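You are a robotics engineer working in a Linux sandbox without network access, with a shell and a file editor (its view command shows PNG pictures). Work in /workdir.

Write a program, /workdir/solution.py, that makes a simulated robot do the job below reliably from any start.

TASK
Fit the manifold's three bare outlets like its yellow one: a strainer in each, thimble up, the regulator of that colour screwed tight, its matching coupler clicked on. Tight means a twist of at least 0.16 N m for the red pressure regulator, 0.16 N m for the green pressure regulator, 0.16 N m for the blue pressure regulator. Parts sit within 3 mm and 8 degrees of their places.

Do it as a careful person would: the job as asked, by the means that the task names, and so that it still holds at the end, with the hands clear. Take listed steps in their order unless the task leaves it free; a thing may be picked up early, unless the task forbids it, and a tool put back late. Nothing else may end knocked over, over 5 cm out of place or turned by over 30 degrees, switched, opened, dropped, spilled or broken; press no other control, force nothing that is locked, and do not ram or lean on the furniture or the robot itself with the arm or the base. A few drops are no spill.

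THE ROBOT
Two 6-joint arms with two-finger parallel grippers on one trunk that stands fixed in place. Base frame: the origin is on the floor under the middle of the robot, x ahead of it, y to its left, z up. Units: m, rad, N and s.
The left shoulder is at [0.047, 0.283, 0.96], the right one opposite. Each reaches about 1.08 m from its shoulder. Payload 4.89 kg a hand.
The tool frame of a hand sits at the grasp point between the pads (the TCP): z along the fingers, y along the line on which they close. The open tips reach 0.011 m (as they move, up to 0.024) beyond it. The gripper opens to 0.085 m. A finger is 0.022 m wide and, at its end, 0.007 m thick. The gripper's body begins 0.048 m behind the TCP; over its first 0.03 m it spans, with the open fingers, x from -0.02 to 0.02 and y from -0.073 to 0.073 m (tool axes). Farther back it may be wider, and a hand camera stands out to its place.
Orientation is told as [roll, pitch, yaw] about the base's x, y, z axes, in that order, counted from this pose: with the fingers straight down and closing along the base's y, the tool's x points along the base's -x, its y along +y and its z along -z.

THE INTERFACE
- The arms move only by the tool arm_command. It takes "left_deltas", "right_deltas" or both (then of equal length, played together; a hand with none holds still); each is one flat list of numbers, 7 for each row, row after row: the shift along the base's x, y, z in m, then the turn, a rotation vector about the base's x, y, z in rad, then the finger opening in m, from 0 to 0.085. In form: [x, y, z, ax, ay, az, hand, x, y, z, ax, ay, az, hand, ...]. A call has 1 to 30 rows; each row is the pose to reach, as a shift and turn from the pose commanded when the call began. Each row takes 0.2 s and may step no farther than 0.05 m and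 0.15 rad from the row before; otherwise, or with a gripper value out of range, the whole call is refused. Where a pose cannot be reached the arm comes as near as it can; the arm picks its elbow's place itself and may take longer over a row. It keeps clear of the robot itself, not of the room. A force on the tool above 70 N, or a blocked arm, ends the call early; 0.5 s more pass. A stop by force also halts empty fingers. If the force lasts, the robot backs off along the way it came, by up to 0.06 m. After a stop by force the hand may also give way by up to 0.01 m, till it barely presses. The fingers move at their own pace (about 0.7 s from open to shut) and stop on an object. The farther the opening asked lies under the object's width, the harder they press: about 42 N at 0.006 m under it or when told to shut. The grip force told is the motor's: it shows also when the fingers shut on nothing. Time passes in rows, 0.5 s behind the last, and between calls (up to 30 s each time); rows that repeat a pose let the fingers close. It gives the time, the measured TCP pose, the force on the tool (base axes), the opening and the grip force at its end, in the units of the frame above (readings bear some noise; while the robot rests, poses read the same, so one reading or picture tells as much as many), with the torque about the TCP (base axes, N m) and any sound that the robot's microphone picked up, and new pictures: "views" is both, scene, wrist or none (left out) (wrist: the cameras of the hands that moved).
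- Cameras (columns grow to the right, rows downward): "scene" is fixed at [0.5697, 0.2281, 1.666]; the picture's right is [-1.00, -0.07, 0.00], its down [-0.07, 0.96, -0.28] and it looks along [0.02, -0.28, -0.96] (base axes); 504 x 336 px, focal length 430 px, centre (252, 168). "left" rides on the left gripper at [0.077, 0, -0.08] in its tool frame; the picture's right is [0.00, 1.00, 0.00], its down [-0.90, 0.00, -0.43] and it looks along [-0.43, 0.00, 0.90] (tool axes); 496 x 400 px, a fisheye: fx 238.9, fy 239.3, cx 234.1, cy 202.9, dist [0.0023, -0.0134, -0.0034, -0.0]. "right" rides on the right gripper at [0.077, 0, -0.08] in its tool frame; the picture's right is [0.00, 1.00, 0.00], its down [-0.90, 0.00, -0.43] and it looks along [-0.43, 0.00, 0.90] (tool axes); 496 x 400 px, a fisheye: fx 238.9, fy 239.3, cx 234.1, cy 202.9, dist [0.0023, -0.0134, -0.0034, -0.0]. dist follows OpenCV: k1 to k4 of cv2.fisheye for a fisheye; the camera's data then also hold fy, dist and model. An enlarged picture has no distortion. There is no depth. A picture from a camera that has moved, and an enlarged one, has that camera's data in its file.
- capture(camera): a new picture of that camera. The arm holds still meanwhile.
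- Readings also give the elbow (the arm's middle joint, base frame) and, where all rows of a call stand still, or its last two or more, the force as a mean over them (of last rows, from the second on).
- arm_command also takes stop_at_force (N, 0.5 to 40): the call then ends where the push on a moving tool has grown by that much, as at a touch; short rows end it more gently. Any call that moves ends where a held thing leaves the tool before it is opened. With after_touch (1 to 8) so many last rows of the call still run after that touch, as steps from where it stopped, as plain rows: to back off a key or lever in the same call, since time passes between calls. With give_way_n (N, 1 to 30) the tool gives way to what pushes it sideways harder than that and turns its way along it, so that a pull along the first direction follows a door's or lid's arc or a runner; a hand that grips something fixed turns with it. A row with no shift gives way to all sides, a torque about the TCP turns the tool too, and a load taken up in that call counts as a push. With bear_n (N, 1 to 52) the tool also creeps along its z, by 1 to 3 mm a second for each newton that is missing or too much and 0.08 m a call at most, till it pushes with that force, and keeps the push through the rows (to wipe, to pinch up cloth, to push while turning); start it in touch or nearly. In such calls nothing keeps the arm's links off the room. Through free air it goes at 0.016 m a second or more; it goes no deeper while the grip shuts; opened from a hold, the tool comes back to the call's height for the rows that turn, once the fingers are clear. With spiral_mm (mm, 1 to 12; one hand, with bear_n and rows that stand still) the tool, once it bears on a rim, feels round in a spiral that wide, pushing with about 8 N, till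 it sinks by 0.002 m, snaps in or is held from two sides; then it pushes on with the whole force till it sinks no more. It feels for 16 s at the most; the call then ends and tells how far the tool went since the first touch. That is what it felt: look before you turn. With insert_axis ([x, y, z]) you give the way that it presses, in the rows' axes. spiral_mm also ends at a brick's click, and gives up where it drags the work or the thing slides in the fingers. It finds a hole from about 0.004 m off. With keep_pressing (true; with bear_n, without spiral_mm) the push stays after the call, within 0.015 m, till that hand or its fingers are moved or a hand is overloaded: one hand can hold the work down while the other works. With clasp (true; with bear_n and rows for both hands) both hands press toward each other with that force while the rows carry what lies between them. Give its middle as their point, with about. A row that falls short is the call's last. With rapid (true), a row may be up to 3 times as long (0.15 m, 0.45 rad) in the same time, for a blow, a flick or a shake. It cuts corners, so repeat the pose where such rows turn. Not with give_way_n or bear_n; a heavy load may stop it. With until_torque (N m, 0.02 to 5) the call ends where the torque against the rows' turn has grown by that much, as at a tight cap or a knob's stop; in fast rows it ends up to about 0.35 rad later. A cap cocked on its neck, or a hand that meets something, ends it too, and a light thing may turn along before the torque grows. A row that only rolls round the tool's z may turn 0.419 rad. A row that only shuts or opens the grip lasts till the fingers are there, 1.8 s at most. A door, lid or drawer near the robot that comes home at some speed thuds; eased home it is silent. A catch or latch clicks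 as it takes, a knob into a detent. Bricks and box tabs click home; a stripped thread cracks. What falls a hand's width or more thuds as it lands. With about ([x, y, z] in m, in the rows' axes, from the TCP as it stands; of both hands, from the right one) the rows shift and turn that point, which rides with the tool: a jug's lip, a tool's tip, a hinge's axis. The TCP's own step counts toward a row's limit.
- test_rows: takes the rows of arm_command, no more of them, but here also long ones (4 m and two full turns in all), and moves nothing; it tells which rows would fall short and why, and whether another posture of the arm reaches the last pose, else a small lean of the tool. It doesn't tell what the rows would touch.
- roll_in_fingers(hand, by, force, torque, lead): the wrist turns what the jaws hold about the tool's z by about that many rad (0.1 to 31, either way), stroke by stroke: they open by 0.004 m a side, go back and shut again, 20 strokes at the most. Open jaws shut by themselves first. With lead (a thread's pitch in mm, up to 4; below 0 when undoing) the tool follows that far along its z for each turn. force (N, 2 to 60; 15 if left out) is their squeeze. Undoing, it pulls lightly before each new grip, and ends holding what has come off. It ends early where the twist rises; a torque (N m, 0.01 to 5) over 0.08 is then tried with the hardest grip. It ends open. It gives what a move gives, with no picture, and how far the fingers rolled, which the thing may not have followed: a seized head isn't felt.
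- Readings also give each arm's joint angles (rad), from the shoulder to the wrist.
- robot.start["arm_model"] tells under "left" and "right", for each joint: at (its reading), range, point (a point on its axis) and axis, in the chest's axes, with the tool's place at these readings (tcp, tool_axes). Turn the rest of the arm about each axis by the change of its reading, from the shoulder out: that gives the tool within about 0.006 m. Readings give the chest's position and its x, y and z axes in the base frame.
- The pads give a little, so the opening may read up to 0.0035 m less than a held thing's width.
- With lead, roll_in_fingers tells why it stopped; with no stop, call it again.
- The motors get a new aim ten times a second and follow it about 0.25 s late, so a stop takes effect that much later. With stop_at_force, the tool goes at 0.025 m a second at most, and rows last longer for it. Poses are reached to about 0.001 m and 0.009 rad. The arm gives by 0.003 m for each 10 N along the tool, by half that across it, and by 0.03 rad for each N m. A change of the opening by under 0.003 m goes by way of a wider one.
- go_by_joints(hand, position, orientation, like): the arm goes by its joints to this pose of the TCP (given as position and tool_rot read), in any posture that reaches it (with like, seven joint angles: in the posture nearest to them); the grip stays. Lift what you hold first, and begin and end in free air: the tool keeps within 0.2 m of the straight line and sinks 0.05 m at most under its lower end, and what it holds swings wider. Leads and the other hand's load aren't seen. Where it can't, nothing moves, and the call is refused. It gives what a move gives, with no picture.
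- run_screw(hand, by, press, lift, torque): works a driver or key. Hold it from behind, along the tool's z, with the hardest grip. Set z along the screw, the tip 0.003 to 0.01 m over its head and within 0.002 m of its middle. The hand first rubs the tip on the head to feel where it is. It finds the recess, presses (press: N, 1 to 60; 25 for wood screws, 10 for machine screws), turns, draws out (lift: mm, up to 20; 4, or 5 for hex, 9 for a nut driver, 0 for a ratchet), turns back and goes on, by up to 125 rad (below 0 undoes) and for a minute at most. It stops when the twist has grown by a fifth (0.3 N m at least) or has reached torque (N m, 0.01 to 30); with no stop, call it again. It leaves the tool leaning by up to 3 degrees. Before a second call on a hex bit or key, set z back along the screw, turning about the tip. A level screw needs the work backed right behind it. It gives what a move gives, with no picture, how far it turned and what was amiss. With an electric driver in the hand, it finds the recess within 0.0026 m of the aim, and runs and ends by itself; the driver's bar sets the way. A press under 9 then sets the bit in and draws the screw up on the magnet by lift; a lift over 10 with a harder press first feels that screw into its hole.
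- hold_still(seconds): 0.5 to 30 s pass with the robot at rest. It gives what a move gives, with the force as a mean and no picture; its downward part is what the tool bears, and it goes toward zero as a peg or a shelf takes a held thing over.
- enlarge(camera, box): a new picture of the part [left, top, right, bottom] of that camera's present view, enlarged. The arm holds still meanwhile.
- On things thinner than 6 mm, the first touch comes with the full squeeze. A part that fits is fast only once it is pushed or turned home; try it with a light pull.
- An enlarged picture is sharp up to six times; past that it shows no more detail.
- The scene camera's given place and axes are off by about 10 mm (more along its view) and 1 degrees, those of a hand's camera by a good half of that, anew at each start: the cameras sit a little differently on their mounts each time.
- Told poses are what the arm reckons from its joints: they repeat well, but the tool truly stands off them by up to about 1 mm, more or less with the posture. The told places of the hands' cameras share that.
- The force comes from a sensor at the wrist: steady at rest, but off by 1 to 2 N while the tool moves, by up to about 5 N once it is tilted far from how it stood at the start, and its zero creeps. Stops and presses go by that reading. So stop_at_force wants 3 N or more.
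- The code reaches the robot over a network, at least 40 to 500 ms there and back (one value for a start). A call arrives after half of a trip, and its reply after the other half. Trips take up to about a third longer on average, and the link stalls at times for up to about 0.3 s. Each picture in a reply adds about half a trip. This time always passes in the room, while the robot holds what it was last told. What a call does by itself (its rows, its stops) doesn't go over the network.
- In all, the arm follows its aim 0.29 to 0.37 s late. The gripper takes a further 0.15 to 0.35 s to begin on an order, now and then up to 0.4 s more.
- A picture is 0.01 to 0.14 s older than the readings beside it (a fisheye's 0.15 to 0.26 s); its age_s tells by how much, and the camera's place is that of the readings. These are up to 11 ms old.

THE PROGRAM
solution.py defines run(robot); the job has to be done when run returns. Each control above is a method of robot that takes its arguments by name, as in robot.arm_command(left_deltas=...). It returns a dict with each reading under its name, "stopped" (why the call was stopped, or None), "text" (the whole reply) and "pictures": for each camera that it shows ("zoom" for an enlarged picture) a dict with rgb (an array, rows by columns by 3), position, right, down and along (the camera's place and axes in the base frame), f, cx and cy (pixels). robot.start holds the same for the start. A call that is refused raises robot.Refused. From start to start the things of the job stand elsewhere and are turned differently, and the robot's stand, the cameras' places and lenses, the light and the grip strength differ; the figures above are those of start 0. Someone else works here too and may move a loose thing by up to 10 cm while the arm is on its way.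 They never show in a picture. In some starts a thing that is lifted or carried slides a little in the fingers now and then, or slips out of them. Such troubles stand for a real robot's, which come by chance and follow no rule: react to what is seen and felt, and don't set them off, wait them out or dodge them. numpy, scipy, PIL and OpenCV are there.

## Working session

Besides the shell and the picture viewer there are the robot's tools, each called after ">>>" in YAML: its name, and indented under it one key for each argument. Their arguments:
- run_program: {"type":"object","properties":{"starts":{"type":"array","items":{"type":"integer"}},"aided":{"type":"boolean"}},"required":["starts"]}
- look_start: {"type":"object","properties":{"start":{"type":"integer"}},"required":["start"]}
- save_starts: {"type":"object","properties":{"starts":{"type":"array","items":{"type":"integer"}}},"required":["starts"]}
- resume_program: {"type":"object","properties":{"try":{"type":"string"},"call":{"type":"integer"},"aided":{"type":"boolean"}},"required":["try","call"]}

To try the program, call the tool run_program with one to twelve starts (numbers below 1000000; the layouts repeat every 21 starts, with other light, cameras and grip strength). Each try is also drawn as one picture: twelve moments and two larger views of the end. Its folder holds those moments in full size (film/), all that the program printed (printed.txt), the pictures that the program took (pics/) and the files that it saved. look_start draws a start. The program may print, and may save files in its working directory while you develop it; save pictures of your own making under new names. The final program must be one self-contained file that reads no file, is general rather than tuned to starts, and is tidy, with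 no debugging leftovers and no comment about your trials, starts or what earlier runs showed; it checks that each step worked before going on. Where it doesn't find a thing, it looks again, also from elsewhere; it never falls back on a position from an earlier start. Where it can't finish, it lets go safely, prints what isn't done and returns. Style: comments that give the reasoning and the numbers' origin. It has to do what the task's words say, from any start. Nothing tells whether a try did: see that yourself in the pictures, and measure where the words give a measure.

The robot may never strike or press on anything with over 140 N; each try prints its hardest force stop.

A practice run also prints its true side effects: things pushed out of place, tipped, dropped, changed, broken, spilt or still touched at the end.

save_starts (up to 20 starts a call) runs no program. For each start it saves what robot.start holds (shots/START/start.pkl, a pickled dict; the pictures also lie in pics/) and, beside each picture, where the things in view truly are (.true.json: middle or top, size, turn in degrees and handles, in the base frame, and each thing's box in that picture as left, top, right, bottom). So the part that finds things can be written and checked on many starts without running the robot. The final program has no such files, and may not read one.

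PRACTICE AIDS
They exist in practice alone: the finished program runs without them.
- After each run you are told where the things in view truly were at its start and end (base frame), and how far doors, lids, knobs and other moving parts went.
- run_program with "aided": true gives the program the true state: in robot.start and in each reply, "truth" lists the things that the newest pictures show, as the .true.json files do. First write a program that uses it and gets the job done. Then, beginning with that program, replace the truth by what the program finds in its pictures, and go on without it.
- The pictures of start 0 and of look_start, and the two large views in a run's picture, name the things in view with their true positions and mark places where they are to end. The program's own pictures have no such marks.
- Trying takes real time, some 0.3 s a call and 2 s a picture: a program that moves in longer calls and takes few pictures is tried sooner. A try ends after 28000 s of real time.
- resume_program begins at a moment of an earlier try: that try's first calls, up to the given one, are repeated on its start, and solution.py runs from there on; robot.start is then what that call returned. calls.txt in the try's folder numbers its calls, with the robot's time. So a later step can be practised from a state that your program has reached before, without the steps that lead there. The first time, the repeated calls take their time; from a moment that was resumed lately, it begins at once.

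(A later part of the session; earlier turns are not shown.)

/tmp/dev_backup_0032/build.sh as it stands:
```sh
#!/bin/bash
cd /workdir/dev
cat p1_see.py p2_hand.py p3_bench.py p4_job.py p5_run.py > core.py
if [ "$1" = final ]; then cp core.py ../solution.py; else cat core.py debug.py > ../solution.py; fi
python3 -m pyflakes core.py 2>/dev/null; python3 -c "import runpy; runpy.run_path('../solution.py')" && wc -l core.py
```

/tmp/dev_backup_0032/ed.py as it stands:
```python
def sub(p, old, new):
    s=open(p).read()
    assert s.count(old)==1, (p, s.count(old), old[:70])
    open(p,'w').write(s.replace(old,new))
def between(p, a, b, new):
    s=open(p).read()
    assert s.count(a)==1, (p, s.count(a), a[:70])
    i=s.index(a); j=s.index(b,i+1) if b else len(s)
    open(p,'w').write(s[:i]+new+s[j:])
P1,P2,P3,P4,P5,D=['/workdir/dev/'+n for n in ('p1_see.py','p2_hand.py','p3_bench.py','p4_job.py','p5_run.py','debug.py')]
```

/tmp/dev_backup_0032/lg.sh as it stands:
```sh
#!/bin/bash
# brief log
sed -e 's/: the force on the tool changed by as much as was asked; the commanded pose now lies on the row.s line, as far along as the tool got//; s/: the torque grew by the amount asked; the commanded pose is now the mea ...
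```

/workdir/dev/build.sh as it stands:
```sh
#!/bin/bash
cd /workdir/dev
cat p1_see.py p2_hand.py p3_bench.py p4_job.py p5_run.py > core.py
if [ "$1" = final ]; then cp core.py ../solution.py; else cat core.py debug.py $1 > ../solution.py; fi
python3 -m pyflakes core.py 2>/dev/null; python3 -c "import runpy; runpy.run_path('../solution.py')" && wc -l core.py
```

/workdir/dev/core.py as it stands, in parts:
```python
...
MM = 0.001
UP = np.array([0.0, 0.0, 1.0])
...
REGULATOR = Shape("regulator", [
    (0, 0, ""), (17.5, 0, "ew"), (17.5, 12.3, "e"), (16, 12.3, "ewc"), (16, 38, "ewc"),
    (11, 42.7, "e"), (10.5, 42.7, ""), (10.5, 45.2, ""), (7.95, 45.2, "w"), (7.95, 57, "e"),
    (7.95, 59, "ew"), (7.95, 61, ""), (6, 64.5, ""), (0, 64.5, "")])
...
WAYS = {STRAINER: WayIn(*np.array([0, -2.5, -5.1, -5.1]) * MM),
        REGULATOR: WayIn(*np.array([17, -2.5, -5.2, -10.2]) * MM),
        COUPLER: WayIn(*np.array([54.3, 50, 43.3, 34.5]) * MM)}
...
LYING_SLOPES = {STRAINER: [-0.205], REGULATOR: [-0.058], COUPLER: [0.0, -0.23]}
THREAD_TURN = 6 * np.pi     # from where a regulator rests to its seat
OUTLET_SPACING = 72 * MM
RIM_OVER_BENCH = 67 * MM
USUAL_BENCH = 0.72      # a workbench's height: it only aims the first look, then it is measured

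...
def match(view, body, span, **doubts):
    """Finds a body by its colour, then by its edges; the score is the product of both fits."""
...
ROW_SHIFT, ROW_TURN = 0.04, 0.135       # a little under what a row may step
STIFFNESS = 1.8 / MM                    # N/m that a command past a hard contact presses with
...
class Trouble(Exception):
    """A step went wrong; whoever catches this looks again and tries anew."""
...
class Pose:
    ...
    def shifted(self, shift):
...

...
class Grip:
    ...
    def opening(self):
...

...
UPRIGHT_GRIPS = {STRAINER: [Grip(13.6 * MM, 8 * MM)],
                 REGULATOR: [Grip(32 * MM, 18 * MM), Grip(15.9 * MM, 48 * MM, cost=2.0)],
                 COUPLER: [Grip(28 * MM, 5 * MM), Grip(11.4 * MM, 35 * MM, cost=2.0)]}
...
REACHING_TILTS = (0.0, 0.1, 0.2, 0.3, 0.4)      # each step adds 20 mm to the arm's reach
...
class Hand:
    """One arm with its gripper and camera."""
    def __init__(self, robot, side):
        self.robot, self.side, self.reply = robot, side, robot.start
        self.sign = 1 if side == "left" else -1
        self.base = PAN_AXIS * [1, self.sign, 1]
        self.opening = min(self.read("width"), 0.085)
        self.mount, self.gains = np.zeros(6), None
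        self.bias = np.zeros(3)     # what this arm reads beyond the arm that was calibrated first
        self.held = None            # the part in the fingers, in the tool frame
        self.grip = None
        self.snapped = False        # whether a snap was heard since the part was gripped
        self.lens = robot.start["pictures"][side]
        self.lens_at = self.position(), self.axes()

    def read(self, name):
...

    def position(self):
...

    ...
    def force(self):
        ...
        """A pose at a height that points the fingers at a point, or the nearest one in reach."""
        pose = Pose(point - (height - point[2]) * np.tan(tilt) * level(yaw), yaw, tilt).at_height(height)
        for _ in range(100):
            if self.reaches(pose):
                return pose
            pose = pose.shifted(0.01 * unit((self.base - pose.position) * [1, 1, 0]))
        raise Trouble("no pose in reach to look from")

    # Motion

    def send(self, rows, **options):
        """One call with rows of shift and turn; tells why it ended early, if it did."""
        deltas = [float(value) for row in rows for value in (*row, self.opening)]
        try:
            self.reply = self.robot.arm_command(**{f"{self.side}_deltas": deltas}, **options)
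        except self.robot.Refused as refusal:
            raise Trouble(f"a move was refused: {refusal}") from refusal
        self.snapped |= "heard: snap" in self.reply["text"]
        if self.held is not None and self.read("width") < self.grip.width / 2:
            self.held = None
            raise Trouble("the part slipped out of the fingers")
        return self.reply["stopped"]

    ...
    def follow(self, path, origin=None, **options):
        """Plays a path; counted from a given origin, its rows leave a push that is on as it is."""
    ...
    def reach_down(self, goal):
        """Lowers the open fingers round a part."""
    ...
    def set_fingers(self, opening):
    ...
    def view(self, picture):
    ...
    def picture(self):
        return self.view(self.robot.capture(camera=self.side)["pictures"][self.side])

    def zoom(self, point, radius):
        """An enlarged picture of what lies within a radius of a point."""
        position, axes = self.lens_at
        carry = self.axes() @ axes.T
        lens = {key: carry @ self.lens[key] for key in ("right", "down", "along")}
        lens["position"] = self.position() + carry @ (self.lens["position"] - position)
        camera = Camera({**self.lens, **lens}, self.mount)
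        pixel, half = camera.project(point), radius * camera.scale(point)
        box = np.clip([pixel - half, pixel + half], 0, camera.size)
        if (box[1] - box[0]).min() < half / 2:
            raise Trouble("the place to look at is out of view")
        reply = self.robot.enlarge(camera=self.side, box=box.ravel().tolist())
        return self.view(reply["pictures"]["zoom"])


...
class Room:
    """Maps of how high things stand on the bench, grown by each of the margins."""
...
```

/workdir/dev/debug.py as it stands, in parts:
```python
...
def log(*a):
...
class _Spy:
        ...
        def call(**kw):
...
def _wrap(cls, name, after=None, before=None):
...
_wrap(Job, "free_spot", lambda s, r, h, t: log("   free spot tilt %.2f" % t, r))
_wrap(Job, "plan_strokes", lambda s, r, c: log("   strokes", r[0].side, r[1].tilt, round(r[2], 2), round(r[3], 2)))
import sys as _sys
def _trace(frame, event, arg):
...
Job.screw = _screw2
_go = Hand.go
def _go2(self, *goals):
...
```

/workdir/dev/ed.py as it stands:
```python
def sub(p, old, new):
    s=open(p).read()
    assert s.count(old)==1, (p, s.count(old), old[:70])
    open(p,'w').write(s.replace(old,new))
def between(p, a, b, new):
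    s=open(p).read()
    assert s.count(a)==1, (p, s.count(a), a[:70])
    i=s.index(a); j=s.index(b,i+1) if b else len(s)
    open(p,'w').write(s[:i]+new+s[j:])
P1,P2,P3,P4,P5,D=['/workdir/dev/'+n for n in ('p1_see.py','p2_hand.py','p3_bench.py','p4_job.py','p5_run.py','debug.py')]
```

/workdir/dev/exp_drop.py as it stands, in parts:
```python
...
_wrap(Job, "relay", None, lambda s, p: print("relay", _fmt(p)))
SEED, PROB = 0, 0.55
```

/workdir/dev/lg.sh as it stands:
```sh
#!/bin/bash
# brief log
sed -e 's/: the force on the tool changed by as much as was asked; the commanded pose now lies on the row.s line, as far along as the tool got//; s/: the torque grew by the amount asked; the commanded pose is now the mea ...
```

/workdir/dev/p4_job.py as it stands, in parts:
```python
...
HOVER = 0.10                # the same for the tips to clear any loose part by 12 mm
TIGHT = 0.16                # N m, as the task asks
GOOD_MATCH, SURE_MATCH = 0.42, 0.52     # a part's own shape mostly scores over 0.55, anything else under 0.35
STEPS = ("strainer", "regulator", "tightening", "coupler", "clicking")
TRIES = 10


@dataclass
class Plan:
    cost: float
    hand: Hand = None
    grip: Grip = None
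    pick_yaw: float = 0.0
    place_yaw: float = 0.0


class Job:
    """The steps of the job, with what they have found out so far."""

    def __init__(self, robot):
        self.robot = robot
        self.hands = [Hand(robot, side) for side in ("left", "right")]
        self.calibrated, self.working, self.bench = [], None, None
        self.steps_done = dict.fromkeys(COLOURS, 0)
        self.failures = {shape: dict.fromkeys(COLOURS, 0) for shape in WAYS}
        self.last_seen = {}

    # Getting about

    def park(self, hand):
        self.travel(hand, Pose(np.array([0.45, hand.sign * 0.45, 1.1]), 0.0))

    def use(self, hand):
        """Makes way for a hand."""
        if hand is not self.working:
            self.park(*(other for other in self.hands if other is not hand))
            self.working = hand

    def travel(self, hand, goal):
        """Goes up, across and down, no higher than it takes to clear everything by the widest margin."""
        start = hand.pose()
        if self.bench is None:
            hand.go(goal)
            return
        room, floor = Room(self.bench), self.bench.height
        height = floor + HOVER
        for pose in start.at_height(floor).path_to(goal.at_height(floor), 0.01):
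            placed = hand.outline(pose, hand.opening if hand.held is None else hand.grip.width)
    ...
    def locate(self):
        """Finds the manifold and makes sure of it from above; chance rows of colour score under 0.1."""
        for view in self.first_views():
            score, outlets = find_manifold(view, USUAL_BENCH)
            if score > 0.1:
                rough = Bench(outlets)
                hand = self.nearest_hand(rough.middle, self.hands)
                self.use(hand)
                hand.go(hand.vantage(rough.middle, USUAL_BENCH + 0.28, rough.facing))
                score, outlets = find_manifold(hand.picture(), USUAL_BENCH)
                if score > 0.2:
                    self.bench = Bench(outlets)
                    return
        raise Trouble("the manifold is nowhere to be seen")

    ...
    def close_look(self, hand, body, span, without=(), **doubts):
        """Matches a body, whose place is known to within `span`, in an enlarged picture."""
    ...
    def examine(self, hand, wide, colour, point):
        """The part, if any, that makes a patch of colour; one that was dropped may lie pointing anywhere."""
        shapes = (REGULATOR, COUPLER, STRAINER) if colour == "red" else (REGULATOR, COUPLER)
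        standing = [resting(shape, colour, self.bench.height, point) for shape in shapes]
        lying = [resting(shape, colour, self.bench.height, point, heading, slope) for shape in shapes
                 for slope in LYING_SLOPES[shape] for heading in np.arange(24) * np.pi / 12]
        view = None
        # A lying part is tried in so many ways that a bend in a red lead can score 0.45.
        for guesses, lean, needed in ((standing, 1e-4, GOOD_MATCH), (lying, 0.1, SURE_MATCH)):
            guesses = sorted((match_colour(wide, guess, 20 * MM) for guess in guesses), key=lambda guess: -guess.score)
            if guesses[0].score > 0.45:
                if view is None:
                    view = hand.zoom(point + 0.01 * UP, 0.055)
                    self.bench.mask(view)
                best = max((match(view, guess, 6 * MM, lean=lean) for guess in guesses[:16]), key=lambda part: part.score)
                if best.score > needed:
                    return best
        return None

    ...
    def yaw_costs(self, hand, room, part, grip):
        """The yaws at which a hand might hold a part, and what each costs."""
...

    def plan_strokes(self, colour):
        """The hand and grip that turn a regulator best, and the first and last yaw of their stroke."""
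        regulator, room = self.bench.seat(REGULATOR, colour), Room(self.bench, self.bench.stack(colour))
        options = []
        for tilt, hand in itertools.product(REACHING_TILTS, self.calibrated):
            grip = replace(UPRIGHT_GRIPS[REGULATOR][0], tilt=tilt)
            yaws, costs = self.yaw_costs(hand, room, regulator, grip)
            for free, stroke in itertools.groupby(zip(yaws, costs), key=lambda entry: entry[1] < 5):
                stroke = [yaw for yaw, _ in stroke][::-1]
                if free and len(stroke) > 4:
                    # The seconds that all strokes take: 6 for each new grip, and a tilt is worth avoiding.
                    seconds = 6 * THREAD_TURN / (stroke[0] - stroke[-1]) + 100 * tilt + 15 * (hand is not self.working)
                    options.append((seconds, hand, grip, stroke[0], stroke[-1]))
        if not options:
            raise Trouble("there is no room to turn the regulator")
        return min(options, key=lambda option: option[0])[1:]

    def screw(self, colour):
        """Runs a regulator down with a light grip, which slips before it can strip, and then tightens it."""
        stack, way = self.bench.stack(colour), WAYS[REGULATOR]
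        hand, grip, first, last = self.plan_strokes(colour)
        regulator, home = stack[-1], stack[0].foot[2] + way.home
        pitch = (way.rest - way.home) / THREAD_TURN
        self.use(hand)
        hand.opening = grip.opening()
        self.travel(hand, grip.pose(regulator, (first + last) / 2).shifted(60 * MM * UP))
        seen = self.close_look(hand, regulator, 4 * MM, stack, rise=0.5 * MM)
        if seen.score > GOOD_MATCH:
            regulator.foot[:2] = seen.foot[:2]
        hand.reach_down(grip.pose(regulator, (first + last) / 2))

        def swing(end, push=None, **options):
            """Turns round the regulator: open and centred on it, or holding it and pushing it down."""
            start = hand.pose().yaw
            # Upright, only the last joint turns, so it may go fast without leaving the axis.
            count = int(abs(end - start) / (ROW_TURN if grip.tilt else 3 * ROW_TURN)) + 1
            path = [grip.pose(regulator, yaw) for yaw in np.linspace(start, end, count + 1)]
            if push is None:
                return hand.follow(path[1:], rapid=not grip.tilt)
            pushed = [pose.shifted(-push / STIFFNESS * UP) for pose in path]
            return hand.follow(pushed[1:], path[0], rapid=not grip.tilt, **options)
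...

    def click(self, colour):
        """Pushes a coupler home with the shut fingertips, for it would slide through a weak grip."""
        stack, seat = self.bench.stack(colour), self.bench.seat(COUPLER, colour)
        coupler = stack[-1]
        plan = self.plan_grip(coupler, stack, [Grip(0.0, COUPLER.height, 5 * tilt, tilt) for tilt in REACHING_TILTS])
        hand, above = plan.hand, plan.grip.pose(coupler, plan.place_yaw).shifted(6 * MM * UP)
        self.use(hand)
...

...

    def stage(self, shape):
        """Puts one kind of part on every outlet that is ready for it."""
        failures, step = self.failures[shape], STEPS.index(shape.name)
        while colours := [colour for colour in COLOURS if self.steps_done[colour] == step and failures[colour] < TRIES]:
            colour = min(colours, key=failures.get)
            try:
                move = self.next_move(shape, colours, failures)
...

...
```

```bash
cd /workdir; ls runs/028_start57 | grep -v "^v0"; cat runs/028_start57/printed.txt | cut -c1-200; for s in 57 54; do dev/lg.sh 028_start$s | grep -E "FIT .* regulator|TWIST|strokes|until_torque|held.*0\.03[0-9]* [0-9]" | cut -c1-200; done
```

```text
calls.txt
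film
film.png
log.txt
pics
printed.txt
solution.py
state.pkl
[675] Setting the coupler on the blue outlet: the part slipped out of the fingers.
[687] The coupler for the blue outlet: no coupler stands on the outlet.
[825] end, real seconds 692 cpu 23
[ 162.5 #104] === FIT green regulator [ 748.4 -159.6  721.7] ax s0.77 -> green right cost 0.0 h18 tilt 0.00 aside 0 yaws -0.00 -0.00
[ 177.7 #112]    held [-0.035  -0.     42.4401] [ 0.002  0.    -1.   ] w 0.032 19.9
[ 190.2 #120]    strokes right 0.0 2.74 -2.36
[ 249.2 #145]     {'rapid': True, 'until_torque': 0.1} -> stopped in row 4 [0.8749, -0.096, 0.8199] F [-0.9, -0.2, 0.2] T [-0.01, -0.07, -0.02] w 0.0316
0.19 0.20 0.19 0.21 0.24 0.27 0.25 0.23 0.21 0.21 0.19 0.16 0.16 0.15 0.21 0.23 0.20 0.17 0.18 0.20 [ 286.3 #168] TWIST 0.26
[ 288.4 #171] === FIT blue regulator [801.4  43.8 721.7] ax s0.76 -> blue right cost 0.7 h18 tilt 0.00 aside 0 yaws -0.66 -0.53
[ 305.5 #179]    held [-0.9503 -0.     42.1384] [ 0.002  0.    -1.   ] w 0.032 19.6
[ 321.2 #188]    strokes right 0.0 2.74 -2.49
[ 391.8 #218]     {'rapid': True, 'until_torque': 0.1} -> stopped in row 2 [0.8749, -0.1681, 0.8193] F [0.5, 0.8, -0.1] T [-0.03, 0.01, -0.02] w 0.032
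0.19 0.18 0.15 0.15 0.14 0.15 0.09 0.08 0.16 0.27 0.30 0.30 0.28 0.30 0.40 [ 421.0 #236] TWIST 0.41
[ 423.1 #239] === FIT red regulator [690.6  70.2 721.7] ax s0.71 -> red right cost 0.8 h18 tilt 0.10 aside 0 yaws -0.00 0.78
[ 440.9 #247]    held [ 1.6926  0.     43.1956] [-0.1028 -0.     -0.9947] w 0.032 19.9
[ 457.7 #257]    strokes right 0.2 1.7 -0.27
[ 588.0 #299]     {'rapid': False, 'until_torque': 0.1} -> stopped in row 13 [0.8711, -0.0253, 0.8201] F [0.1, -0.3, -0.7] T [-0.12, -0.06, -0.13] w 0.0312
0.10 0.11 0.15 0.15 0.20 0.21 0.21 0.23 0.25 0.29 0.27 0.23 0.28 0.27 0.36 [ 617.4 #317] TWIST 0.38
[ 149.0 #103] === FIT green regulator [355.  703.7 720.1] ax s0.76 -> green left cost 0.0 h18 tilt 0.00 aside 0 yaws 0.79 0.79
[ 164.9 #111]    held [ 0.0462  0.     41.5655] [-0. -0. -1.] w 0.0316 24.8
[ 183.8 #121]    strokes left 0.0 3.01 -2.22
[ 241.8 #145]     {'rapid': True, 'until_torque': 0.1} -> stopped in row 7 [0.6514, 0.5154, 0.8192] F [0.5, 1.2, 0.3] T [-0.1, -0.03, -0.1] w 0.0319
0.08 0.11 0.16 0.16 0.16 0.20 0.19 0.19 0.24 0.25 0.28 0.27 0.26 0.24 0.24 0.23 0.20 0.18 0.13 0.16 [ 278.1 #168] TWIST 0.29
[ 280.2 #171] === FIT red regulator [519.9 517.3 720.1] ax s0.75 -> red left cost 0.4 h18 tilt 0.00 aside 0 yaws 0.79 0.13
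[ 295.7 #179]    held [-0.5229  0.     42.0633] [ 0.005 -0.    -1.   ] w 0.0316 25.0
[ 308.5 #187]    strokes left 0.0 3.14 -2.09
[ 366.9 #212]     {'rapid': True, 'until_torque': 0.1} -> stopped in row 3 [0.6009, 0.5662, 0.8175] F [1.6, 1.4, 0.2] T [-0.19, 0.12, -0.13] w 0.0316
0.24 0.24 0.23 0.26 0.31 0.30 0.30 0.30 0.44 [ 386.7 #224] TWIST 0.43
[ 388.9 #227] === FIT blue regulator [719.  532.6 720.1] ax s0.74 -> blue left cost 0.4 h18 tilt 0.00 aside 0 yaws 0.79 1.31
[ 404.6 #235]    held [-0.0355  0.     42.5671] [-0.004 -0.    -1.   ] w 0.0319 24.7
[ 417.2 #243]    strokes left 0.0 2.88 -2.36
[ 476.5 #268]     {'rapid': True, 'until_torque': 0.1} -> stopped in row 3 [0.7022, 0.4645, 0.8186] F [0.2, 0.3, 0.4] T [-0.06, 0.01, -0.17] w 0.0312
0.21 0.25 0.21 0.24 0.16 0.22 0.24 0.28 0.24 0.25 0.40 [ 500.9 #282] TWIST 0.42
```

```bash
cd /workdir/dev; python3 - <<'EOF'
from ed import *
# ---- hand: one place for refusals
between(P2,'    # Motion\n','        self.snapped |=','''    def call(self, control, **arguments):
        try:
            return control(**arguments)
        except self.robot.Refused as refusal:
            raise Trouble(f"a call was refused: {refusal}") from refusal

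    # Motion

    def send(self, rows, **options):
        """One call with rows of shift and turn; tells why it ended early, if it did."""
        deltas = [float(value) for row in rows for value in (*row, self.opening)]
        self.reply = self.call(self.robot.arm_command, **{f"{self.side}_deltas": deltas}, **options)
''')
sub(P2,'self.view(self.robot.capture(camera=self.side)["pictures"][self.side])','self.view(self.call(self.robot.capture, camera=self.side)["pictures"][self.side])')
sub(P2,'reply = self.robot.enlarge(camera=self.side, box=box.ravel().tolist())','reply = self.call(self.robot.enlarge, camera=self.side, box=box.ravel().tolist())')
sub(P2,'# whether a snap was heard since the part was gripped','# whether a snap has been heard since the last push began')

# ---- the strokes as a class of their own
s=open(P2).read()
s+='''

@dataclass
class Strokes:
    """A hand that turns a regulator on its outlet, stroke by stroke from a first yaw to a last."""
    hand: Hand
    grip: Grip
    regulator: Body
    first: float
    last: float

    def pose(self, yaw):
        return self.grip.pose(self.regulator, yaw)

    def swing(self, end, push=None, **options):
        """Turns round the regulator: open and centred on it, or holding it and pushing it down."""
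        start = self.hand.pose().yaw
        # Upright, only the last joint turns, so it may go fast without leaving the axis.
        rapid = not self.grip.tilt
        count = int(abs(end - start) / (3 * ROW_TURN if rapid else ROW_TURN)) + 1
        path = [self.pose(yaw) for yaw in np.linspace(start, end, count + 1)]
        if push is None:
            return self.hand.follow(path[1:], rapid=rapid)
        pushed = [pose.shifted(-push / STIFFNESS * UP) for pose in path]
        return self.hand.follow(pushed[1:], path[0], rapid=rapid, **options)

    def twist(self):
        """The torque about the regulator's axis, which a tilted hand's TCP is beside."""
        lever = self.hand.position() - self.regulator.foot
        return (self.hand.read("wrist_torque") + np.cross(lever, self.hand.force()))[2]

    def run_on(self):
        """One stroke with a light grip, which slips before it can strip; tells its angle and if it met drag."""
        self.swing(self.first)
        self.hand.set_fingers(self.grip.width - 3 * MM)
        # Pushing with 4 N lets the thread catch and covers a stroke's travel of 1.4 mm.
        met = self.swing(self.last, push=4.0, until_torque=0.1)
        angle = self.first - self.hand.pose().yaw
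        self.hand.set_fingers(self.grip.opening())
        return angle, bool(met)

    def tighten(self):
        """Turns on by up to 0.5 rad with the full grip; tells the twist that was reached."""
        if self.hand.pose().yaw < self.last + 0.5:
            self.swing(self.last + 0.5)
        slack, reached = self.twist(), 0.0
        self.hand.set_fingers(0.0)
        for step in range(20):
            # Against the bottomed nut, a step this small adds about 0.3 N m.
            self.swing(self.hand.pose().yaw - 0.025, push=0.0)
            reached = max(reached, self.twist() - slack)
            if reached > BOTTOMED or (step > 3 and reached < RUNS_FREE):
                break
        self.hand.set_fingers(self.grip.opening())
        return reached
'''
open(P2,'w').write(s)
sub(P1,'''THREAD_TURN = 6 * np.pi     # from where a regulator rests to its seat
''','''THREAD_TURN = 6 * np.pi     # from where a regulator rests to its seat
# In N m.  Over the thread's last 0.45 rad the seal's drag grows to 0.29; then the nut bottoms.
RUNS_FREE, TIGHT, BOTTOMED = 0.07, 0.16, 0.35
''')
sub(P4,'TIGHT = 0.16                # N m, as the task asks\n','')
between(P4,'    def plan_strokes(self, colour):','    def click(self','''    def plan_strokes(self, colour):
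        """The strokes that turn a regulator down soonest, with 3 mm or more of room for the hand."""
        stack = self.bench.stack(colour)
        seat, room = self.bench.seat(REGULATOR, colour), Room(self.bench, stack)
        options = []
        for tilt, hand in itertools.product(REACHING_TILTS, self.calibrated):
            grip = replace(UPRIGHT_GRIPS[REGULATOR][0], tilt=tilt)
            yaws, costs = self.yaw_costs(hand, room, seat, grip)
            for free, entries in itertools.groupby(zip(yaws, costs), key=lambda entry: entry[1] < 5):
                arc = [yaw for yaw, _ in entries]
                if free and arc[-1] - arc[0] > 0.5:
                    # Each new grip takes 6 s and a change of hands 15 s; a tilt slows all strokes.
                    seconds = 6 * THREAD_TURN / (arc[-1] - arc[0]) + 15 * (hand is not self.working) + 100 * tilt
                    options.append((seconds, Strokes(hand, grip, stack[-1], arc[-1], arc[0])))
        if not options:
            raise Trouble("there is no room to turn the regulator")
        return min(options, key=lambda option: option[0])[1]

    def screw(self, colour):
        """Runs a regulator down and tightens it."""
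        stack, way, strokes = self.bench.stack(colour), WAYS[REGULATOR], self.plan_strokes(colour)
        hand, regulator, midway = strokes.hand, strokes.regulator, (strokes.first + strokes.last) / 2
        self.use(hand)
        hand.opening = strokes.grip.opening()
        self.travel(hand, strokes.pose(midway).shifted(60 * MM * UP))
        seen = self.close_look(hand, regulator, 4 * MM, stack, rise=0.5 * MM)
        if seen.score > GOOD_MATCH:
            regulator.foot[:2] = seen.foot[:2]
        hand.reach_down(strokes.pose(midway))

        turned, home, pitch = 0.0, stack[0].foot[2] + way.home, (way.rest - way.home) / THREAD_TURN
        # The light grip may slip and the thread may catch late, so there are strokes to spare.
        for _ in range(int(1.6 * THREAD_TURN / (strokes.first - strokes.last)) + 3):
            angle, met = strokes.run_on()
            turned += angle
            regulator.foot[2] = max(regulator.foot[2] - pitch * angle, home)
            if met or turned > 1.2 * THREAD_TURN:
                twist = strokes.tighten()
                if RUNS_FREE < twist <= BOTTOMED:
                    # Weak pads creep round the regulator, so the last bit can take a second grip.
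                    twist = max(twist, strokes.tighten())
                # Two readings go into the twist, each with an error of up to 0.03 N m.
                if twist > TIGHT + 0.06:
                    regulator.foot[2] = home
                    return
        raise Trouble("the regulator does not get tight")

''')
sub(P4,'''GOOD_MATCH, SURE_MATCH = 0.42, 0.52     # a part's own shape mostly scores over 0.55, anything else under 0.35
''','''# A part's own shape fits about 0.9 of its colour and 0.8 of its edges, another shape half as many edges.
GOOD_MATCH, SURE_MATCH = 0.42, 0.52
''')
sub(P4,'''        # A lying part is tried in so many ways that a bend in a red lead can score 0.45.
''','''        # So many lying poses leave room for a chance fit, say to a red lead, so they have to score higher.
''')
sub(P4,'''                best = max((match(view, guess, 6 * MM, lean=lean) for guess in guesses[:16]), key=lambda part: part.score)
''','''                fits = [match(view, guess, 6 * MM, lean=lean) for guess in guesses[:16]]
                best = max(fits, key=lambda part: part.score)
''')
sub(P4,'''"""Finds the manifold and makes sure of it from above; chance rows of colour score under 0.1."""''',
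 '''"""Finds the manifold and makes sure of it from above, where loose parts don't line up with it."""''')
sub(P4,'''TRIES = 10
''','''TRIES = 10                  # for each part; a search that finds nothing uses up half of them
''')
between(P4,'    def stage(self, shape):','            colour = min(colours','''    def stage(self, shape):
        """Puts one kind of part on every outlet that is ready for it."""
        failures, step = self.failures[shape], STEPS.index(shape.name)
        while colours := [colour for colour, done in self.steps_done.items()
                          if done == step and failures[colour] < TRIES]:
''')
sub(D,'''_wrap(Job, "plan_strokes", lambda s, r, c: log("   strokes", r[0].side, r[1].tilt, round(r[2], 2), round(r[3], 2)))''',
 '''_wrap(Job, "plan_strokes", lambda s, r, c: log("   strokes", r.hand.side, r.grip.tilt, round(r.first, 2), round(r.last, 2)))''')
between(D,'import sys as _sys','_go = Hand.go','''_wrap(Strokes, "tighten", lambda s, r: log("TWIST %.2f" % r))
''')
EOF
./build.sh; awk 'length>119{print FILENAME": "FNR": "length}' p*.py; sed -n '/def plan_strokes/,/def click/p' bak028/p4_job.py | head -24
```

```text
1621 core.py
    def plan_strokes(self, colour):
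        """The hand and grip that turn a regulator best, and the first and last yaw of their stroke."""
        regulator, room = self.bench.seat(REGULATOR, colour), Room(self.bench, self.bench.stack(colour))
        options = []
        for tilt, hand in itertools.product(REACHING_TILTS, self.calibrated):
            grip = replace(UPRIGHT_GRIPS[REGULATOR][0], tilt=tilt)
            yaws, costs = self.yaw_costs(hand, room, regulator, grip)
            for free, stroke in itertools.groupby(zip(yaws, costs), key=lambda entry: entry[1] < 5):
                stroke = [yaw for yaw, _ in stroke][::-1]
                if free and len(stroke) > 4:
                    # The seconds that all strokes take: 6 for each new grip, and a tilt is worth avoiding.
                    seconds = 6 * THREAD_TURN / (stroke[0] - stroke[-1]) + 100 * tilt + 15 * (hand is not self.working)
                    options.append((seconds, hand, grip, stroke[0], stroke[-1]))
        if not options:
            raise Trouble("there is no room to turn the regulator")
        return min(options, key=lambda option: option[0])[1:]

    def screw(self, colour):
        """Runs a regulator down with a light grip, which slips before it can strip, and then tightens it."""
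        stack, way = self.bench.stack(colour), WAYS[REGULATOR]
        hand, grip, first, last = self.plan_strokes(colour)
        regulator, home = stack[-1], stack[0].foot[2] + way.home
        pitch = (way.rest - way.home) / THREAD_TURN
        self.use(hand)
```

```bash
cd /workdir/dev; sed -i 's/^SEED, PROB = 0, 0.55/SEED, PROB = 1, 0.3/' exp_drop.py; ./build.sh exp_drop.py
```

```text
1621 core.py
```

>>> run_program:
  starts: [61,62,63,64,65,66,67,68]

```text
start 61: the program ran to its end; ended at 868 s after 526 calls; force stops 1, the hardest at 70 N; side effects: battery was pushed out of place; picture: runs/029_start61/film.png
truly, at the start (base frame, m): thimble strainer middle [0.787, 0.27, 0.731], turned -45.0 degrees; thimble strainer middle [0.681, 0.32, 0.731], turned -137.0 degrees; thimble strainer middle [0.89, -0.185, 0.731], turned 68.0 degrees; red pressure regulator middle [0.869, -0.115, 0.752], turned 96.0 degrees; red hose coupler middle [0.842, 0.303, 0.744], turned -2.0 degrees; green pressure regulator middle [0.86, 0.061, 0.752], turned 74.0 degrees; green hose coupler middle [0.782, 0.018, 0.744], turned -26.0 degrees; blue pressure regulator middle [0.718, 0.028, 0.752], turned 14.0 degrees; blue hose coupler middle [0.667, 0.107, 0.744], turned 102.0 degrees
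truly, at the end (base frame, m): thimble strainer middle [0.825, 0.004, 0.793], turned -45.0 degrees; thimble strainer middle [1.004, -0.047, 0.728], turned 25.0 degrees; red pressure regulator middle [0.825, 0.076, 0.809], turned -7.0 degrees; red hose coupler middle [0.825, 0.076, 0.846], turned -3.0 degrees; green pressure regulator middle [0.919, 0.137, 0.736], turned 179.0 degrees; green hose coupler middle [0.782, 0.018, 0.744], turned -26.0 degrees; blue pressure regulator middle [0.718, 0.028, 0.752], turned 14.0 degrees; blue hose coupler middle [0.667, 0.107, 0.744], turned 102.0 degrees
 met something on the way down.
[224] The strainer for the blue outlet: the fingers met something on the way down.
[249] DROP red strainer [ 0.816 -0.067  0.855]
[252] Setting the strainer on the blue outlet: the part slipped out of the fingers.
[271] The strainer for the blue outlet: no strainer stands on the outlet.
[450] DROP red regulator [0.822 0.075 0.877]
[453] Setting the regulator on the red outlet: the part slipped out of the fingers.
[464] The regulator for the red outlet: no regulator stands on the outlet.
[490] DROP green regulator [0.849 0.034 0.872]
[492] Setting the regulator on the green outlet: the part slipped out of the fingers.
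[504] The regulator for the green outlet: no regulator stands on the outlet.
[510] relay green regulator [922.9 123.8 738.6] ax[ 0.36 -0.93 -0.05] s0.72
[522] The regulator for the green outlet: the left hand did not get there (out of reach).
[529] relay red regulator [910.7  -7.5 738.4] ax[ 0.03 -1.   -0.05] s0.56
[535] The regulator for the red outlet: the left hand did not get there (out of reach).
[536] relay green regulator [923.  124.1 738.6] ax[ 0.36 -0.93 -0.05] s0.72
[545] The regulator for the green outlet: the left hand did not get there (out of reach).
[553] relay red regulator [910.7  -7.5 738.4] ax[ 0.03 -1.   -0.05] s0.56
[558] The regulator for the red outlet: the left hand did not get there (out of reach).
[560] relay green regulator [923.  124.1 738.6] ax[ 0.36 -0.93 -0.05] s0.72
[570] The regulator for the green outlet: the left hand did not get there (stopped in row 3 (left hand): the force on the tool passed its limit at 70 N (the readings are from after the stop); the commanded pose is now the measured one).
[572] relay red regulator [910.7  -7.5 738.4] ax[ 0.03 -1.   -0.05] s0.56
[584] The regulator for the red outlet: the part is no longer where it was.
[591] relay red regulator [870.3 -11.2 738.5] ax[ 0.16 -0.98 -0.05] s0.71
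[618] relay red regulator [715.1 -54.5 738.3] ax[-1.   -0.02 -0.04] s0.66
[796] relay green regulator [918.4 170.1 738. ] ax[ 0.02 -1.   -0.03] s0.58
[796] The regulator for the green outlet: there is no room to get at it.
[811] relay green regulator [918.6 170.1 737.8] ax[ 0.01 -1.   -0.03] s0.58
[811] The regulator for the green outlet: there is no room to get at it.
[867] Not done on the green outlet: regulator, tightening, coupler, clicking.
[867] Not done on the blue outlet: strainer, regulator, tightening, coupler, clicking.
[867] end, real seconds 739 cpu 108

start 62: the program ran to its end; ended at 957 s after 525 calls; force stops 0; side effects: none; picture: runs/029_start62/film.png
truly, at the start (base frame, m): thimble strainer middle [0.478, -0.093, 0.731], turned 110.0 degrees; thimble strainer middle [0.609, 0.248, 0.731], turned -126.0 degrees; thimble strainer middle [0.614, -0.046, 0.731], turned -169.0 degrees; red pressure regulator middle [0.428, -0.103, 0.752], turned -23.0 degrees; red hose coupler middle [0.533, 0.07, 0.744], turned -41.0 degrees; green pressure regulator middle [0.521, 0.279, 0.752], turned 147.0 degrees; green hose coupler middle [0.652, 0.141, 0.744], turned -98.0 degrees; blue pressure regulator middle [0.446, 0.018, 0.752], turned 164.0 degrees; blue hose coupler middle [0.545, -0.083, 0.744], turned -135.0 degrees; sealed battery No. 1 middle [0.73, 0.2, 0.77], turned -86.0 degrees; measuring jug middle [0.78, -0.13, 0.792], turned 70.0 degrees; tape measure middle [0.85, 0.2, 0.753], turned -60.0 degrees; sealed battery No. 2 middle [0.71, 0.02, 0.77], turned -93.0 degrees; red test probe middle [0.892, 0.408, 0.726], turned -90.0 degrees; red test lead middle [0.907, 0.359, 0.727]
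truly, at the end (base frame, m): red pressure regulator middle [0.575, 0.126, 0.809], turned -67.0 degrees; red hose coupler middle [0.575, 0.126, 0.846], turned -44.0 degrees; green pressure regulator middle [0.575, 0.054, 0.809], turned 115.0 degrees; green hose coupler middle [0.668, 0.154, 0.734], turned -79.0 degrees; blue pressure regulator middle [0.575, -0.018, 0.809], turned 164.0 degrees; blue hose coupler middle [0.575, -0.018, 0.846], turned -157.0 degrees
[109] DROP red strainer [ 0.549 -0.037  0.847]
[112] Setting the strainer on the blue outlet: the part slipped out of the fingers.
[133] The strainer for the blue outlet: no strainer stands on the outlet.
[148] DROP red strainer [ 0.6   -0.012  0.842]
[151] Setting the strainer on the green outlet: the part slipped out of the fingers.
[172] The strainer for the green outlet: no strainer stands on the outlet.
[239] relay red strainer [492.1 -13.2 730.5] ax[ 0.19  0.97 -0.18] s0.75
[250] The strainer for the green outlet: the fingers did not close on the part.
[255] relay red strainer [504.7 -14.1 730.5] ax[-0.04  0.98 -0.17] s0.69
[286] relay red strainer [444.  111.3 730.6] ax[-0.98 -0.01 -0.21] s0.71
[358] DROP green regulator [0.519 0.28  0.933]
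[361] Setting the regulator on the green outlet: the part slipped out of the fingers.
[374] The regulator for the green outlet: no regulator stands on the outlet.
[885] DROP green coupler [0.574 0.054 0.931]
[888] Setting the coupler on the green outlet: the part slipped out of the fingers.
[899] The coupler for the green outlet: no coupler stands on the outlet.
[905] relay green coupler [643.4 148.6 733.7] ax[0.98 0.19 0.04] s0.72
[905] The coupler for the green outlet: there is no room to get at it.
[914] relay green coupler [643.6 148.5 733.7] ax[0.98 0.19 0.04] s0.72
[914] The coupler for the green outlet: there is no room to get at it.
[922] relay green coupler [643.5 148.5 733.7] ax[0.98 0.18 0.04] s0.74
[922] The coupler for the green outlet: there is no room to get at it.
[929] relay green coupler [643.6 148.6 733.7] ax[0.98 0.18 0.04] s0.75
[929] The coupler for the green outlet: there is no room to get at it.
[938] relay green coupler [643.4 148.3 733.7] ax[0.98 0.19 0.04] s0.72
[938] The coupler for the green outlet: there is no room to get at it.
[956] Not done on the green outlet: coupler, clicking.
[956] end, real seconds 758 cpu 71

start 63: the program ran to its end; ended at 798 s after 510 calls; force stops 0; side effects: dm regulator red on the floor; picture: runs/029_start63/film.png
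truly, at the start (base frame, m): thimble strainer middle [0.686, 0.245, 0.731], turned 5.0 degrees; thimble strainer middle [0.742, 0.016, 0.731], turned -27.0 degrees; thimble strainer middle [0.605, 0.153, 0.731], turned -29.0 degrees; red pressure regulator middle [0.617, -0.134, 0.752], turned -59.0 degrees; red hose coupler middle [0.691, 0.17, 0.744], turned 37.0 degrees; green pressure regulator middle [0.694, -0.044, 0.752], turned -22.0 degrees; green hose coupler middle [0.62, -0.207, 0.744], turned 42.0 degrees; blue pressure regulator middle [0.634, 0.02, 0.752], turned -19.0 degrees; blue hose coupler middle [0.706, 0.105, 0.744], turned -174.0 degrees
truly, at the end (base frame, m): thimble strainer middle [0.775, 0.026, 0.793], turned 36.0 degrees; red pressure regulator middle [-0.337, -0.307, 0.016], turned -72.0 degrees; red hose coupler middle [0.691, 0.17, 0.744], turned 37.0 degrees; green pressure regulator middle [0.775, -0.046, 0.809], turned -122.0 degrees; green hose coupler middle [0.775, -0.046, 0.846], turned 25.0 degrees; blue pressure regulator middle [0.775, -0.118, 0.809], turned -18.0 degrees; blue hose coupler middle [0.775, -0.118, 0.846], turned -173.0 degrees
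[152] DROP green regulator [ 0.748 -0.045  0.875]
[155] Setting the regulator on the green outlet: the part slipped out of the fingers.
[166] The regulator for the green outlet: no regulator stands on the outlet.
[186] DROP red regulator [0.774 0.027 0.877]
[188] Setting the regulator on the red outlet: the part slipped out of the fingers.
[197] The regulator for the red outlet: no regulator stands on the outlet.
[453] relay green regulator [ 710.7 -241.7  738.9] ax[-0.01  1.   -0.04] s0.71
[797] Not done on the red outlet: regulator, tightening, coupler, clicking.
[797] end, real seconds 698 cpu 67

start 64: the program ran to its end; ended at 607 s after 388 calls; force stops 0; side effects: none; picture: runs/029_start64/film.png
truly, at the start (base frame, m): thimble strainer middle [0.658, 0.245, 0.731], turned -40.0 degrees; thimble strainer middle [0.73, 0.246, 0.731], turned -66.0 degrees; thimble strainer middle [0.889, -0.104, 0.731], turned 152.0 degrees; red pressure regulator middle [0.75, 0.104, 0.752], turned -5.0 degrees; red hose coupler middle [0.853, 0.253, 0.744], turned 122.0 degrees; green pressure regulator middle [0.738, 0.011, 0.752], turned -40.0 degrees; green hose coupler middle [0.743, -0.101, 0.744], turned 149.0 degrees; blue pressure regulator middle [0.885, 0.071, 0.752], turned -6.0 degrees; blue hose coupler middle [0.685, -0.113, 0.744], turned 144.0 degrees
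truly, at the end (base frame, m): thimble strainer middle [0.825, 0.054, 0.793], turned -43.0 degrees; thimble strainer middle [0.825, 0.126, 0.793], turned -96.0 degrees; thimble strainer middle [0.825, -0.018, 0.793], turned 152.0 degrees; red pressure regulator middle [0.825, 0.126, 0.809], turned -45.0 degrees; red hose coupler middle [0.825, 0.126, 0.846], turned 92.0 degrees; green pressure regulator middle [0.825, 0.054, 0.809], turned -39.0 degrees; green hose coupler middle [0.825, 0.054, 0.846], turned 149.0 degrees; blue pressure regulator middle [0.825, -0.018, 0.809], turned 24.0 degrees; blue hose coupler middle [0.825, -0.018, 0.846], turned 62.0 degrees
[238] The regulator for the red outlet: the part is no longer where it was.
[485] DROP blue coupler [ 0.685 -0.112  0.89 ]
[487] Setting the coupler on the blue outlet: the part slipped out of the fingers.
[499] The coupler for the blue outlet: no coupler stands on the outlet.
[544] relay blue coupler [ 683.4 -113.7  738.8] ax[-0.92 -0.27 -0.28] s0.65
[607] end, real seconds 518 cpu 23

start 65: the program ran to its end; ended at 1130 s after 546 calls; force stops 0; side effects: none; picture: runs/029_start65/film.png
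truly, at the start (base frame, m): thimble strainer middle [0.812, 0.297, 0.731], turned 22.0 degrees; thimble strainer middle [0.789, -0.098, 0.731], turned -26.0 degrees; thimble strainer middle [0.735, -0.144, 0.731], turned -125.0 degrees; red pressure regulator middle [0.746, 0.095, 0.752], turned 68.0 degrees; red hose coupler middle [0.769, -0.026, 0.744], turned 102.0 degrees; green pressure regulator middle [0.872, 0.198, 0.752], turned -118.0 degrees; green hose coupler middle [0.853, -0.184, 0.744], turned 86.0 degrees; blue pressure regulator middle [0.938, 0.174, 0.752], turned -81.0 degrees; blue hose coupler middle [0.886, -0.035, 0.744], turned 89.0 degrees
truly, at the end (base frame, m): thimble strainer middle [0.925, -0.118, 0.793], turned 46.0 degrees; red pressure regulator middle [0.925, 0.026, 0.809], turned 98.0 degrees; red hose coupler middle [0.925, 0.026, 0.846], turned 118.0 degrees; green pressure regulator middle [0.925, -0.046, 0.809], turned -171.0 degrees; green hose coupler middle [0.925, -0.046, 0.846], turned 114.0 degrees; blue pressure regulator middle [0.925, -0.118, 0.809], turned 24.0 degrees; blue hose coupler middle [0.925, -0.118, 0.846], turned 89.0 degrees
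[102] DROP red strainer [ 0.808 -0.133  0.846]
[104] Setting the strainer on the blue outlet: the part slipped out of the fingers.
[124] The strainer for the blue outlet: no strainer stands on the outlet.
[157] The strainer for the green outlet: the strainer does not sit true.
[226] relay red strainer [722.3 -87.8 731.8] ax[ 0.2  -0.96 -0.19] s0.62
[730] relay blue regulator [938.5 174.3 721.3] ax s0.78
[974] DROP green coupler [ 0.884 -0.115  0.898]
[977] Setting the coupler on the green outlet: the part slipped out of the fingers.
[989] The coupler for the green outlet: no coupler stands on the outlet.
[994] The coupler for the red outlet: something new stands by the part.
[1130] end, real seconds 853 cpu 34

start 66: the program ran to its end; ended at 963 s after 601 calls; force stops 0; side effects: dm coupler green on the floor; picture: runs/029_start66/film.png
truly, at the start (base frame, m): thimble strainer middle [0.698, -0.187, 0.731], turned -93.0 degrees; thimble strainer middle [0.638, 0.118, 0.731], turned 112.0 degrees; thimble strainer middle [0.656, -0.214, 0.731], turned -130.0 degrees; red pressure regulator middle [0.605, -0.145, 0.752], turned -133.0 degrees; red hose coupler middle [0.763, 0.241, 0.744], turned 130.0 degrees; green pressure regulator middle [0.586, -0.028, 0.752], turned -71.0 degrees; green hose coupler middle [0.585, -0.232, 0.744], turned -35.0 degrees; blue pressure regulator middle [0.764, -0.09, 0.752], turned -12.0 degrees; blue hose coupler middle [0.679, -0.064, 0.744], turned -50.0 degrees; measuring jug middle [0.93, -0.28, 0.792], turned 70.0 degrees; sealed battery No. 1 middle [0.88, 0.05, 0.77], turned -86.0 degrees; sealed battery No. 2 middle [0.86, -0.13, 0.77], turned -93.0 degrees
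truly, at the end (base frame, m): red pressure regulator middle [0.725, -0.024, 0.809], turned -171.0 degrees; red hose coupler middle [0.725, -0.024, 0.846], turned 131.0 degrees; green pressure regulator middle [0.725, -0.096, 0.809], turned -71.0 degrees; green hose coupler middle [-0.131, -0.449, 0.024], turned 62.0 degrees; blue pressure regulator middle [0.725, -0.168, 0.809], turned -35.0 degrees; blue hose coupler middle [0.725, -0.168, 0.846], turned -45.0 degrees
[159] The strainer for the green outlet: the strainer does not sit true.
[195] The strainer for the green outlet: the strainer does not sit true.
[202] The strainer for the green outlet: something new stands by the part.
[588] DROP green coupler [ 0.696 -0.123  0.899]
[591] Setting the coupler on the green outlet: the part slipped out of the fingers.
[602] The coupler for the green outlet: no coupler stands on the outlet.
[962] Not done on the green outlet: coupler, clicking.
[962] end, real seconds 786 cpu 74

start 67: the program ran to its end; ended at 773 s after 442 calls; force stops 0; side effects: none; picture: runs/029_start67/film.png
truly, at the start (base frame, m): thimble strainer middle [0.61, -0.23, 0.731], turned -133.0 degrees; thimble strainer middle [0.633, 0.01, 0.731], turned -9.0 degrees; thimble strainer middle [0.663, -0.073, 0.731], turned 75.0 degrees; red pressure regulator middle [0.688, -0.309, 0.752], turned 24.0 degrees; red hose coupler middle [0.71, 0.237, 0.744], turned 51.0 degrees; green pressure regulator middle [0.671, 0.307, 0.752], turned 29.0 degrees; green hose coupler middle [0.762, -0.068, 0.744], turned -13.0 degrees; blue pressure regulator middle [0.592, 0.15, 0.752], turned 68.0 degrees; blue hose coupler middle [0.592, -0.077, 0.744], turned -5.0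 degrees; sealed battery No. 1 middle [0.88, 0.05, 0.77], turned -86.0 degrees
truly, at the end (base frame, m): thimble strainer middle [0.725, -0.168, 0.793], turned -133.0 degrees; thimble strainer middle [0.725, -0.024, 0.793], turned 20.0 degrees; thimble strainer middle [0.725, -0.097, 0.793], turned 3.0 degrees; red pressure regulator middle [0.725, -0.024, 0.809], turned -14.0 degrees; red hose coupler middle [0.725, -0.024, 0.846], turned 51.0 degrees; green pressure regulator middle [0.725, -0.096, 0.809], turned 29.0 degrees; green hose coupler middle [0.812, -0.099, 0.733], turned -166.0 degrees; blue pressure regulator middle [0.725, -0.168, 0.809], turned 38.0 degrees; blue hose coupler middle [0.725, -0.168, 0.846], turned -17.0 degrees
[86] The strainer for the green outlet: the fingers did not close on the part.
[91] The strainer for the red outlet: something new stands by the part.
[576] DROP blue coupler [ 0.725 -0.169  0.901]
[579] Setting the coupler on the blue outlet: the part slipped out of the fingers.
[591] The coupler for the blue outlet: no coupler stands on the outlet.
[648] DROP green coupler [ 0.747 -0.082  0.927]
[651] Setting the coupler on the green outlet: the part slipped out of the fingers.
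[663] The coupler for the green outlet: no coupler stands on the outlet.
[679] relay green coupler [810.  -75.7 739.2] ax[ 0.07 -0.97 -0.24] s0.67
[679] The coupler for the green outlet: there is no room to get at it.
[683] relay blue coupler [612.3 -78.5 739.1] ax[-0.56  0.8  -0.24] s0.53
[745] relay green coupler [810.  -75.6 739.1] ax[ 0.07 -0.97 -0.23] s0.61
[745] The coupler for the green outlet: there is no room to get at it.
[751] relay green coupler [810.  -75.8 738.9] ax[ 0.07 -0.97 -0.22] s0.64
[751] The coupler for the green outlet: there is no room to get at it.
[757] relay green coupler [809.5 -75.6 738.9] ax[ 0.07 -0.97 -0.22] s0.59
[757] The coupler for the green outlet: there is no room to get at it.
[763] relay green coupler [809.9 -75.8 739. ] ax[ 0.07 -0.97 -0.23] s0.63
[763] The coupler for the green outlet: there is no room to get at it.
[773] Not done on the green outlet: coupler, clicking.
[773] end, real seconds 612 cpu 36

start 68: the program ran to its end; ended at 756 s after 475 calls; force stops 0; side effects: dm regulator green on the floor; picture: runs/029_start68/film.png
truly, at the start (base frame, m): thimble strainer middle [0.823, -0.196, 0.731], turned -179.0 degrees; thimble strainer middle [0.897, 0.208, 0.731], turned 61.0 degrees; thimble strainer middle [0.774, -0.157, 0.731], turned 45.0 degrees; red pressure regulator middle [0.86, -0.092, 0.752], turned -133.0 degrees; red hose coupler middle [0.727, 0.366, 0.744], turned -25.0 degrees; green pressure regulator middle [0.724, 0.197, 0.752], turned 105.0 degrees; green hose coupler middle [0.656, -0.139, 0.744], turned -112.0 degrees; blue pressure regulator middle [0.772, 0.07, 0.752], turned -4.0 degrees; blue hose coupler middle [0.728, -0.092, 0.744], turned -127.0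 degrees
truly, at the end (base frame, m): thimble strainer middle [0.825, 0.004, 0.793], turned 45.0 degrees; red pressure regulator middle [0.825, 0.076, 0.809], turned 121.0 degrees; red hose coupler middle [0.825, 0.076, 0.846], turned -21.0 degrees; green hose coupler middle [0.656, -0.139, 0.744], turned -112.0 degrees; blue pressure regulator middle [0.825, -0.068, 0.809], turned -5.0 degrees; blue hose coupler middle [0.825, -0.068, 0.846], turned -127.0 degrees
[165] DROP green regulator [0.774 0.101 0.871]
[167] Setting the regulator on the green outlet: the part slipped out of the fingers.
[179] The regulator for the green outlet: no regulator stands on the outlet.
[755] Not done on the green outlet: regulator, tightening, coupler, clicking.
[755] end, real seconds 657 cpu 59
```

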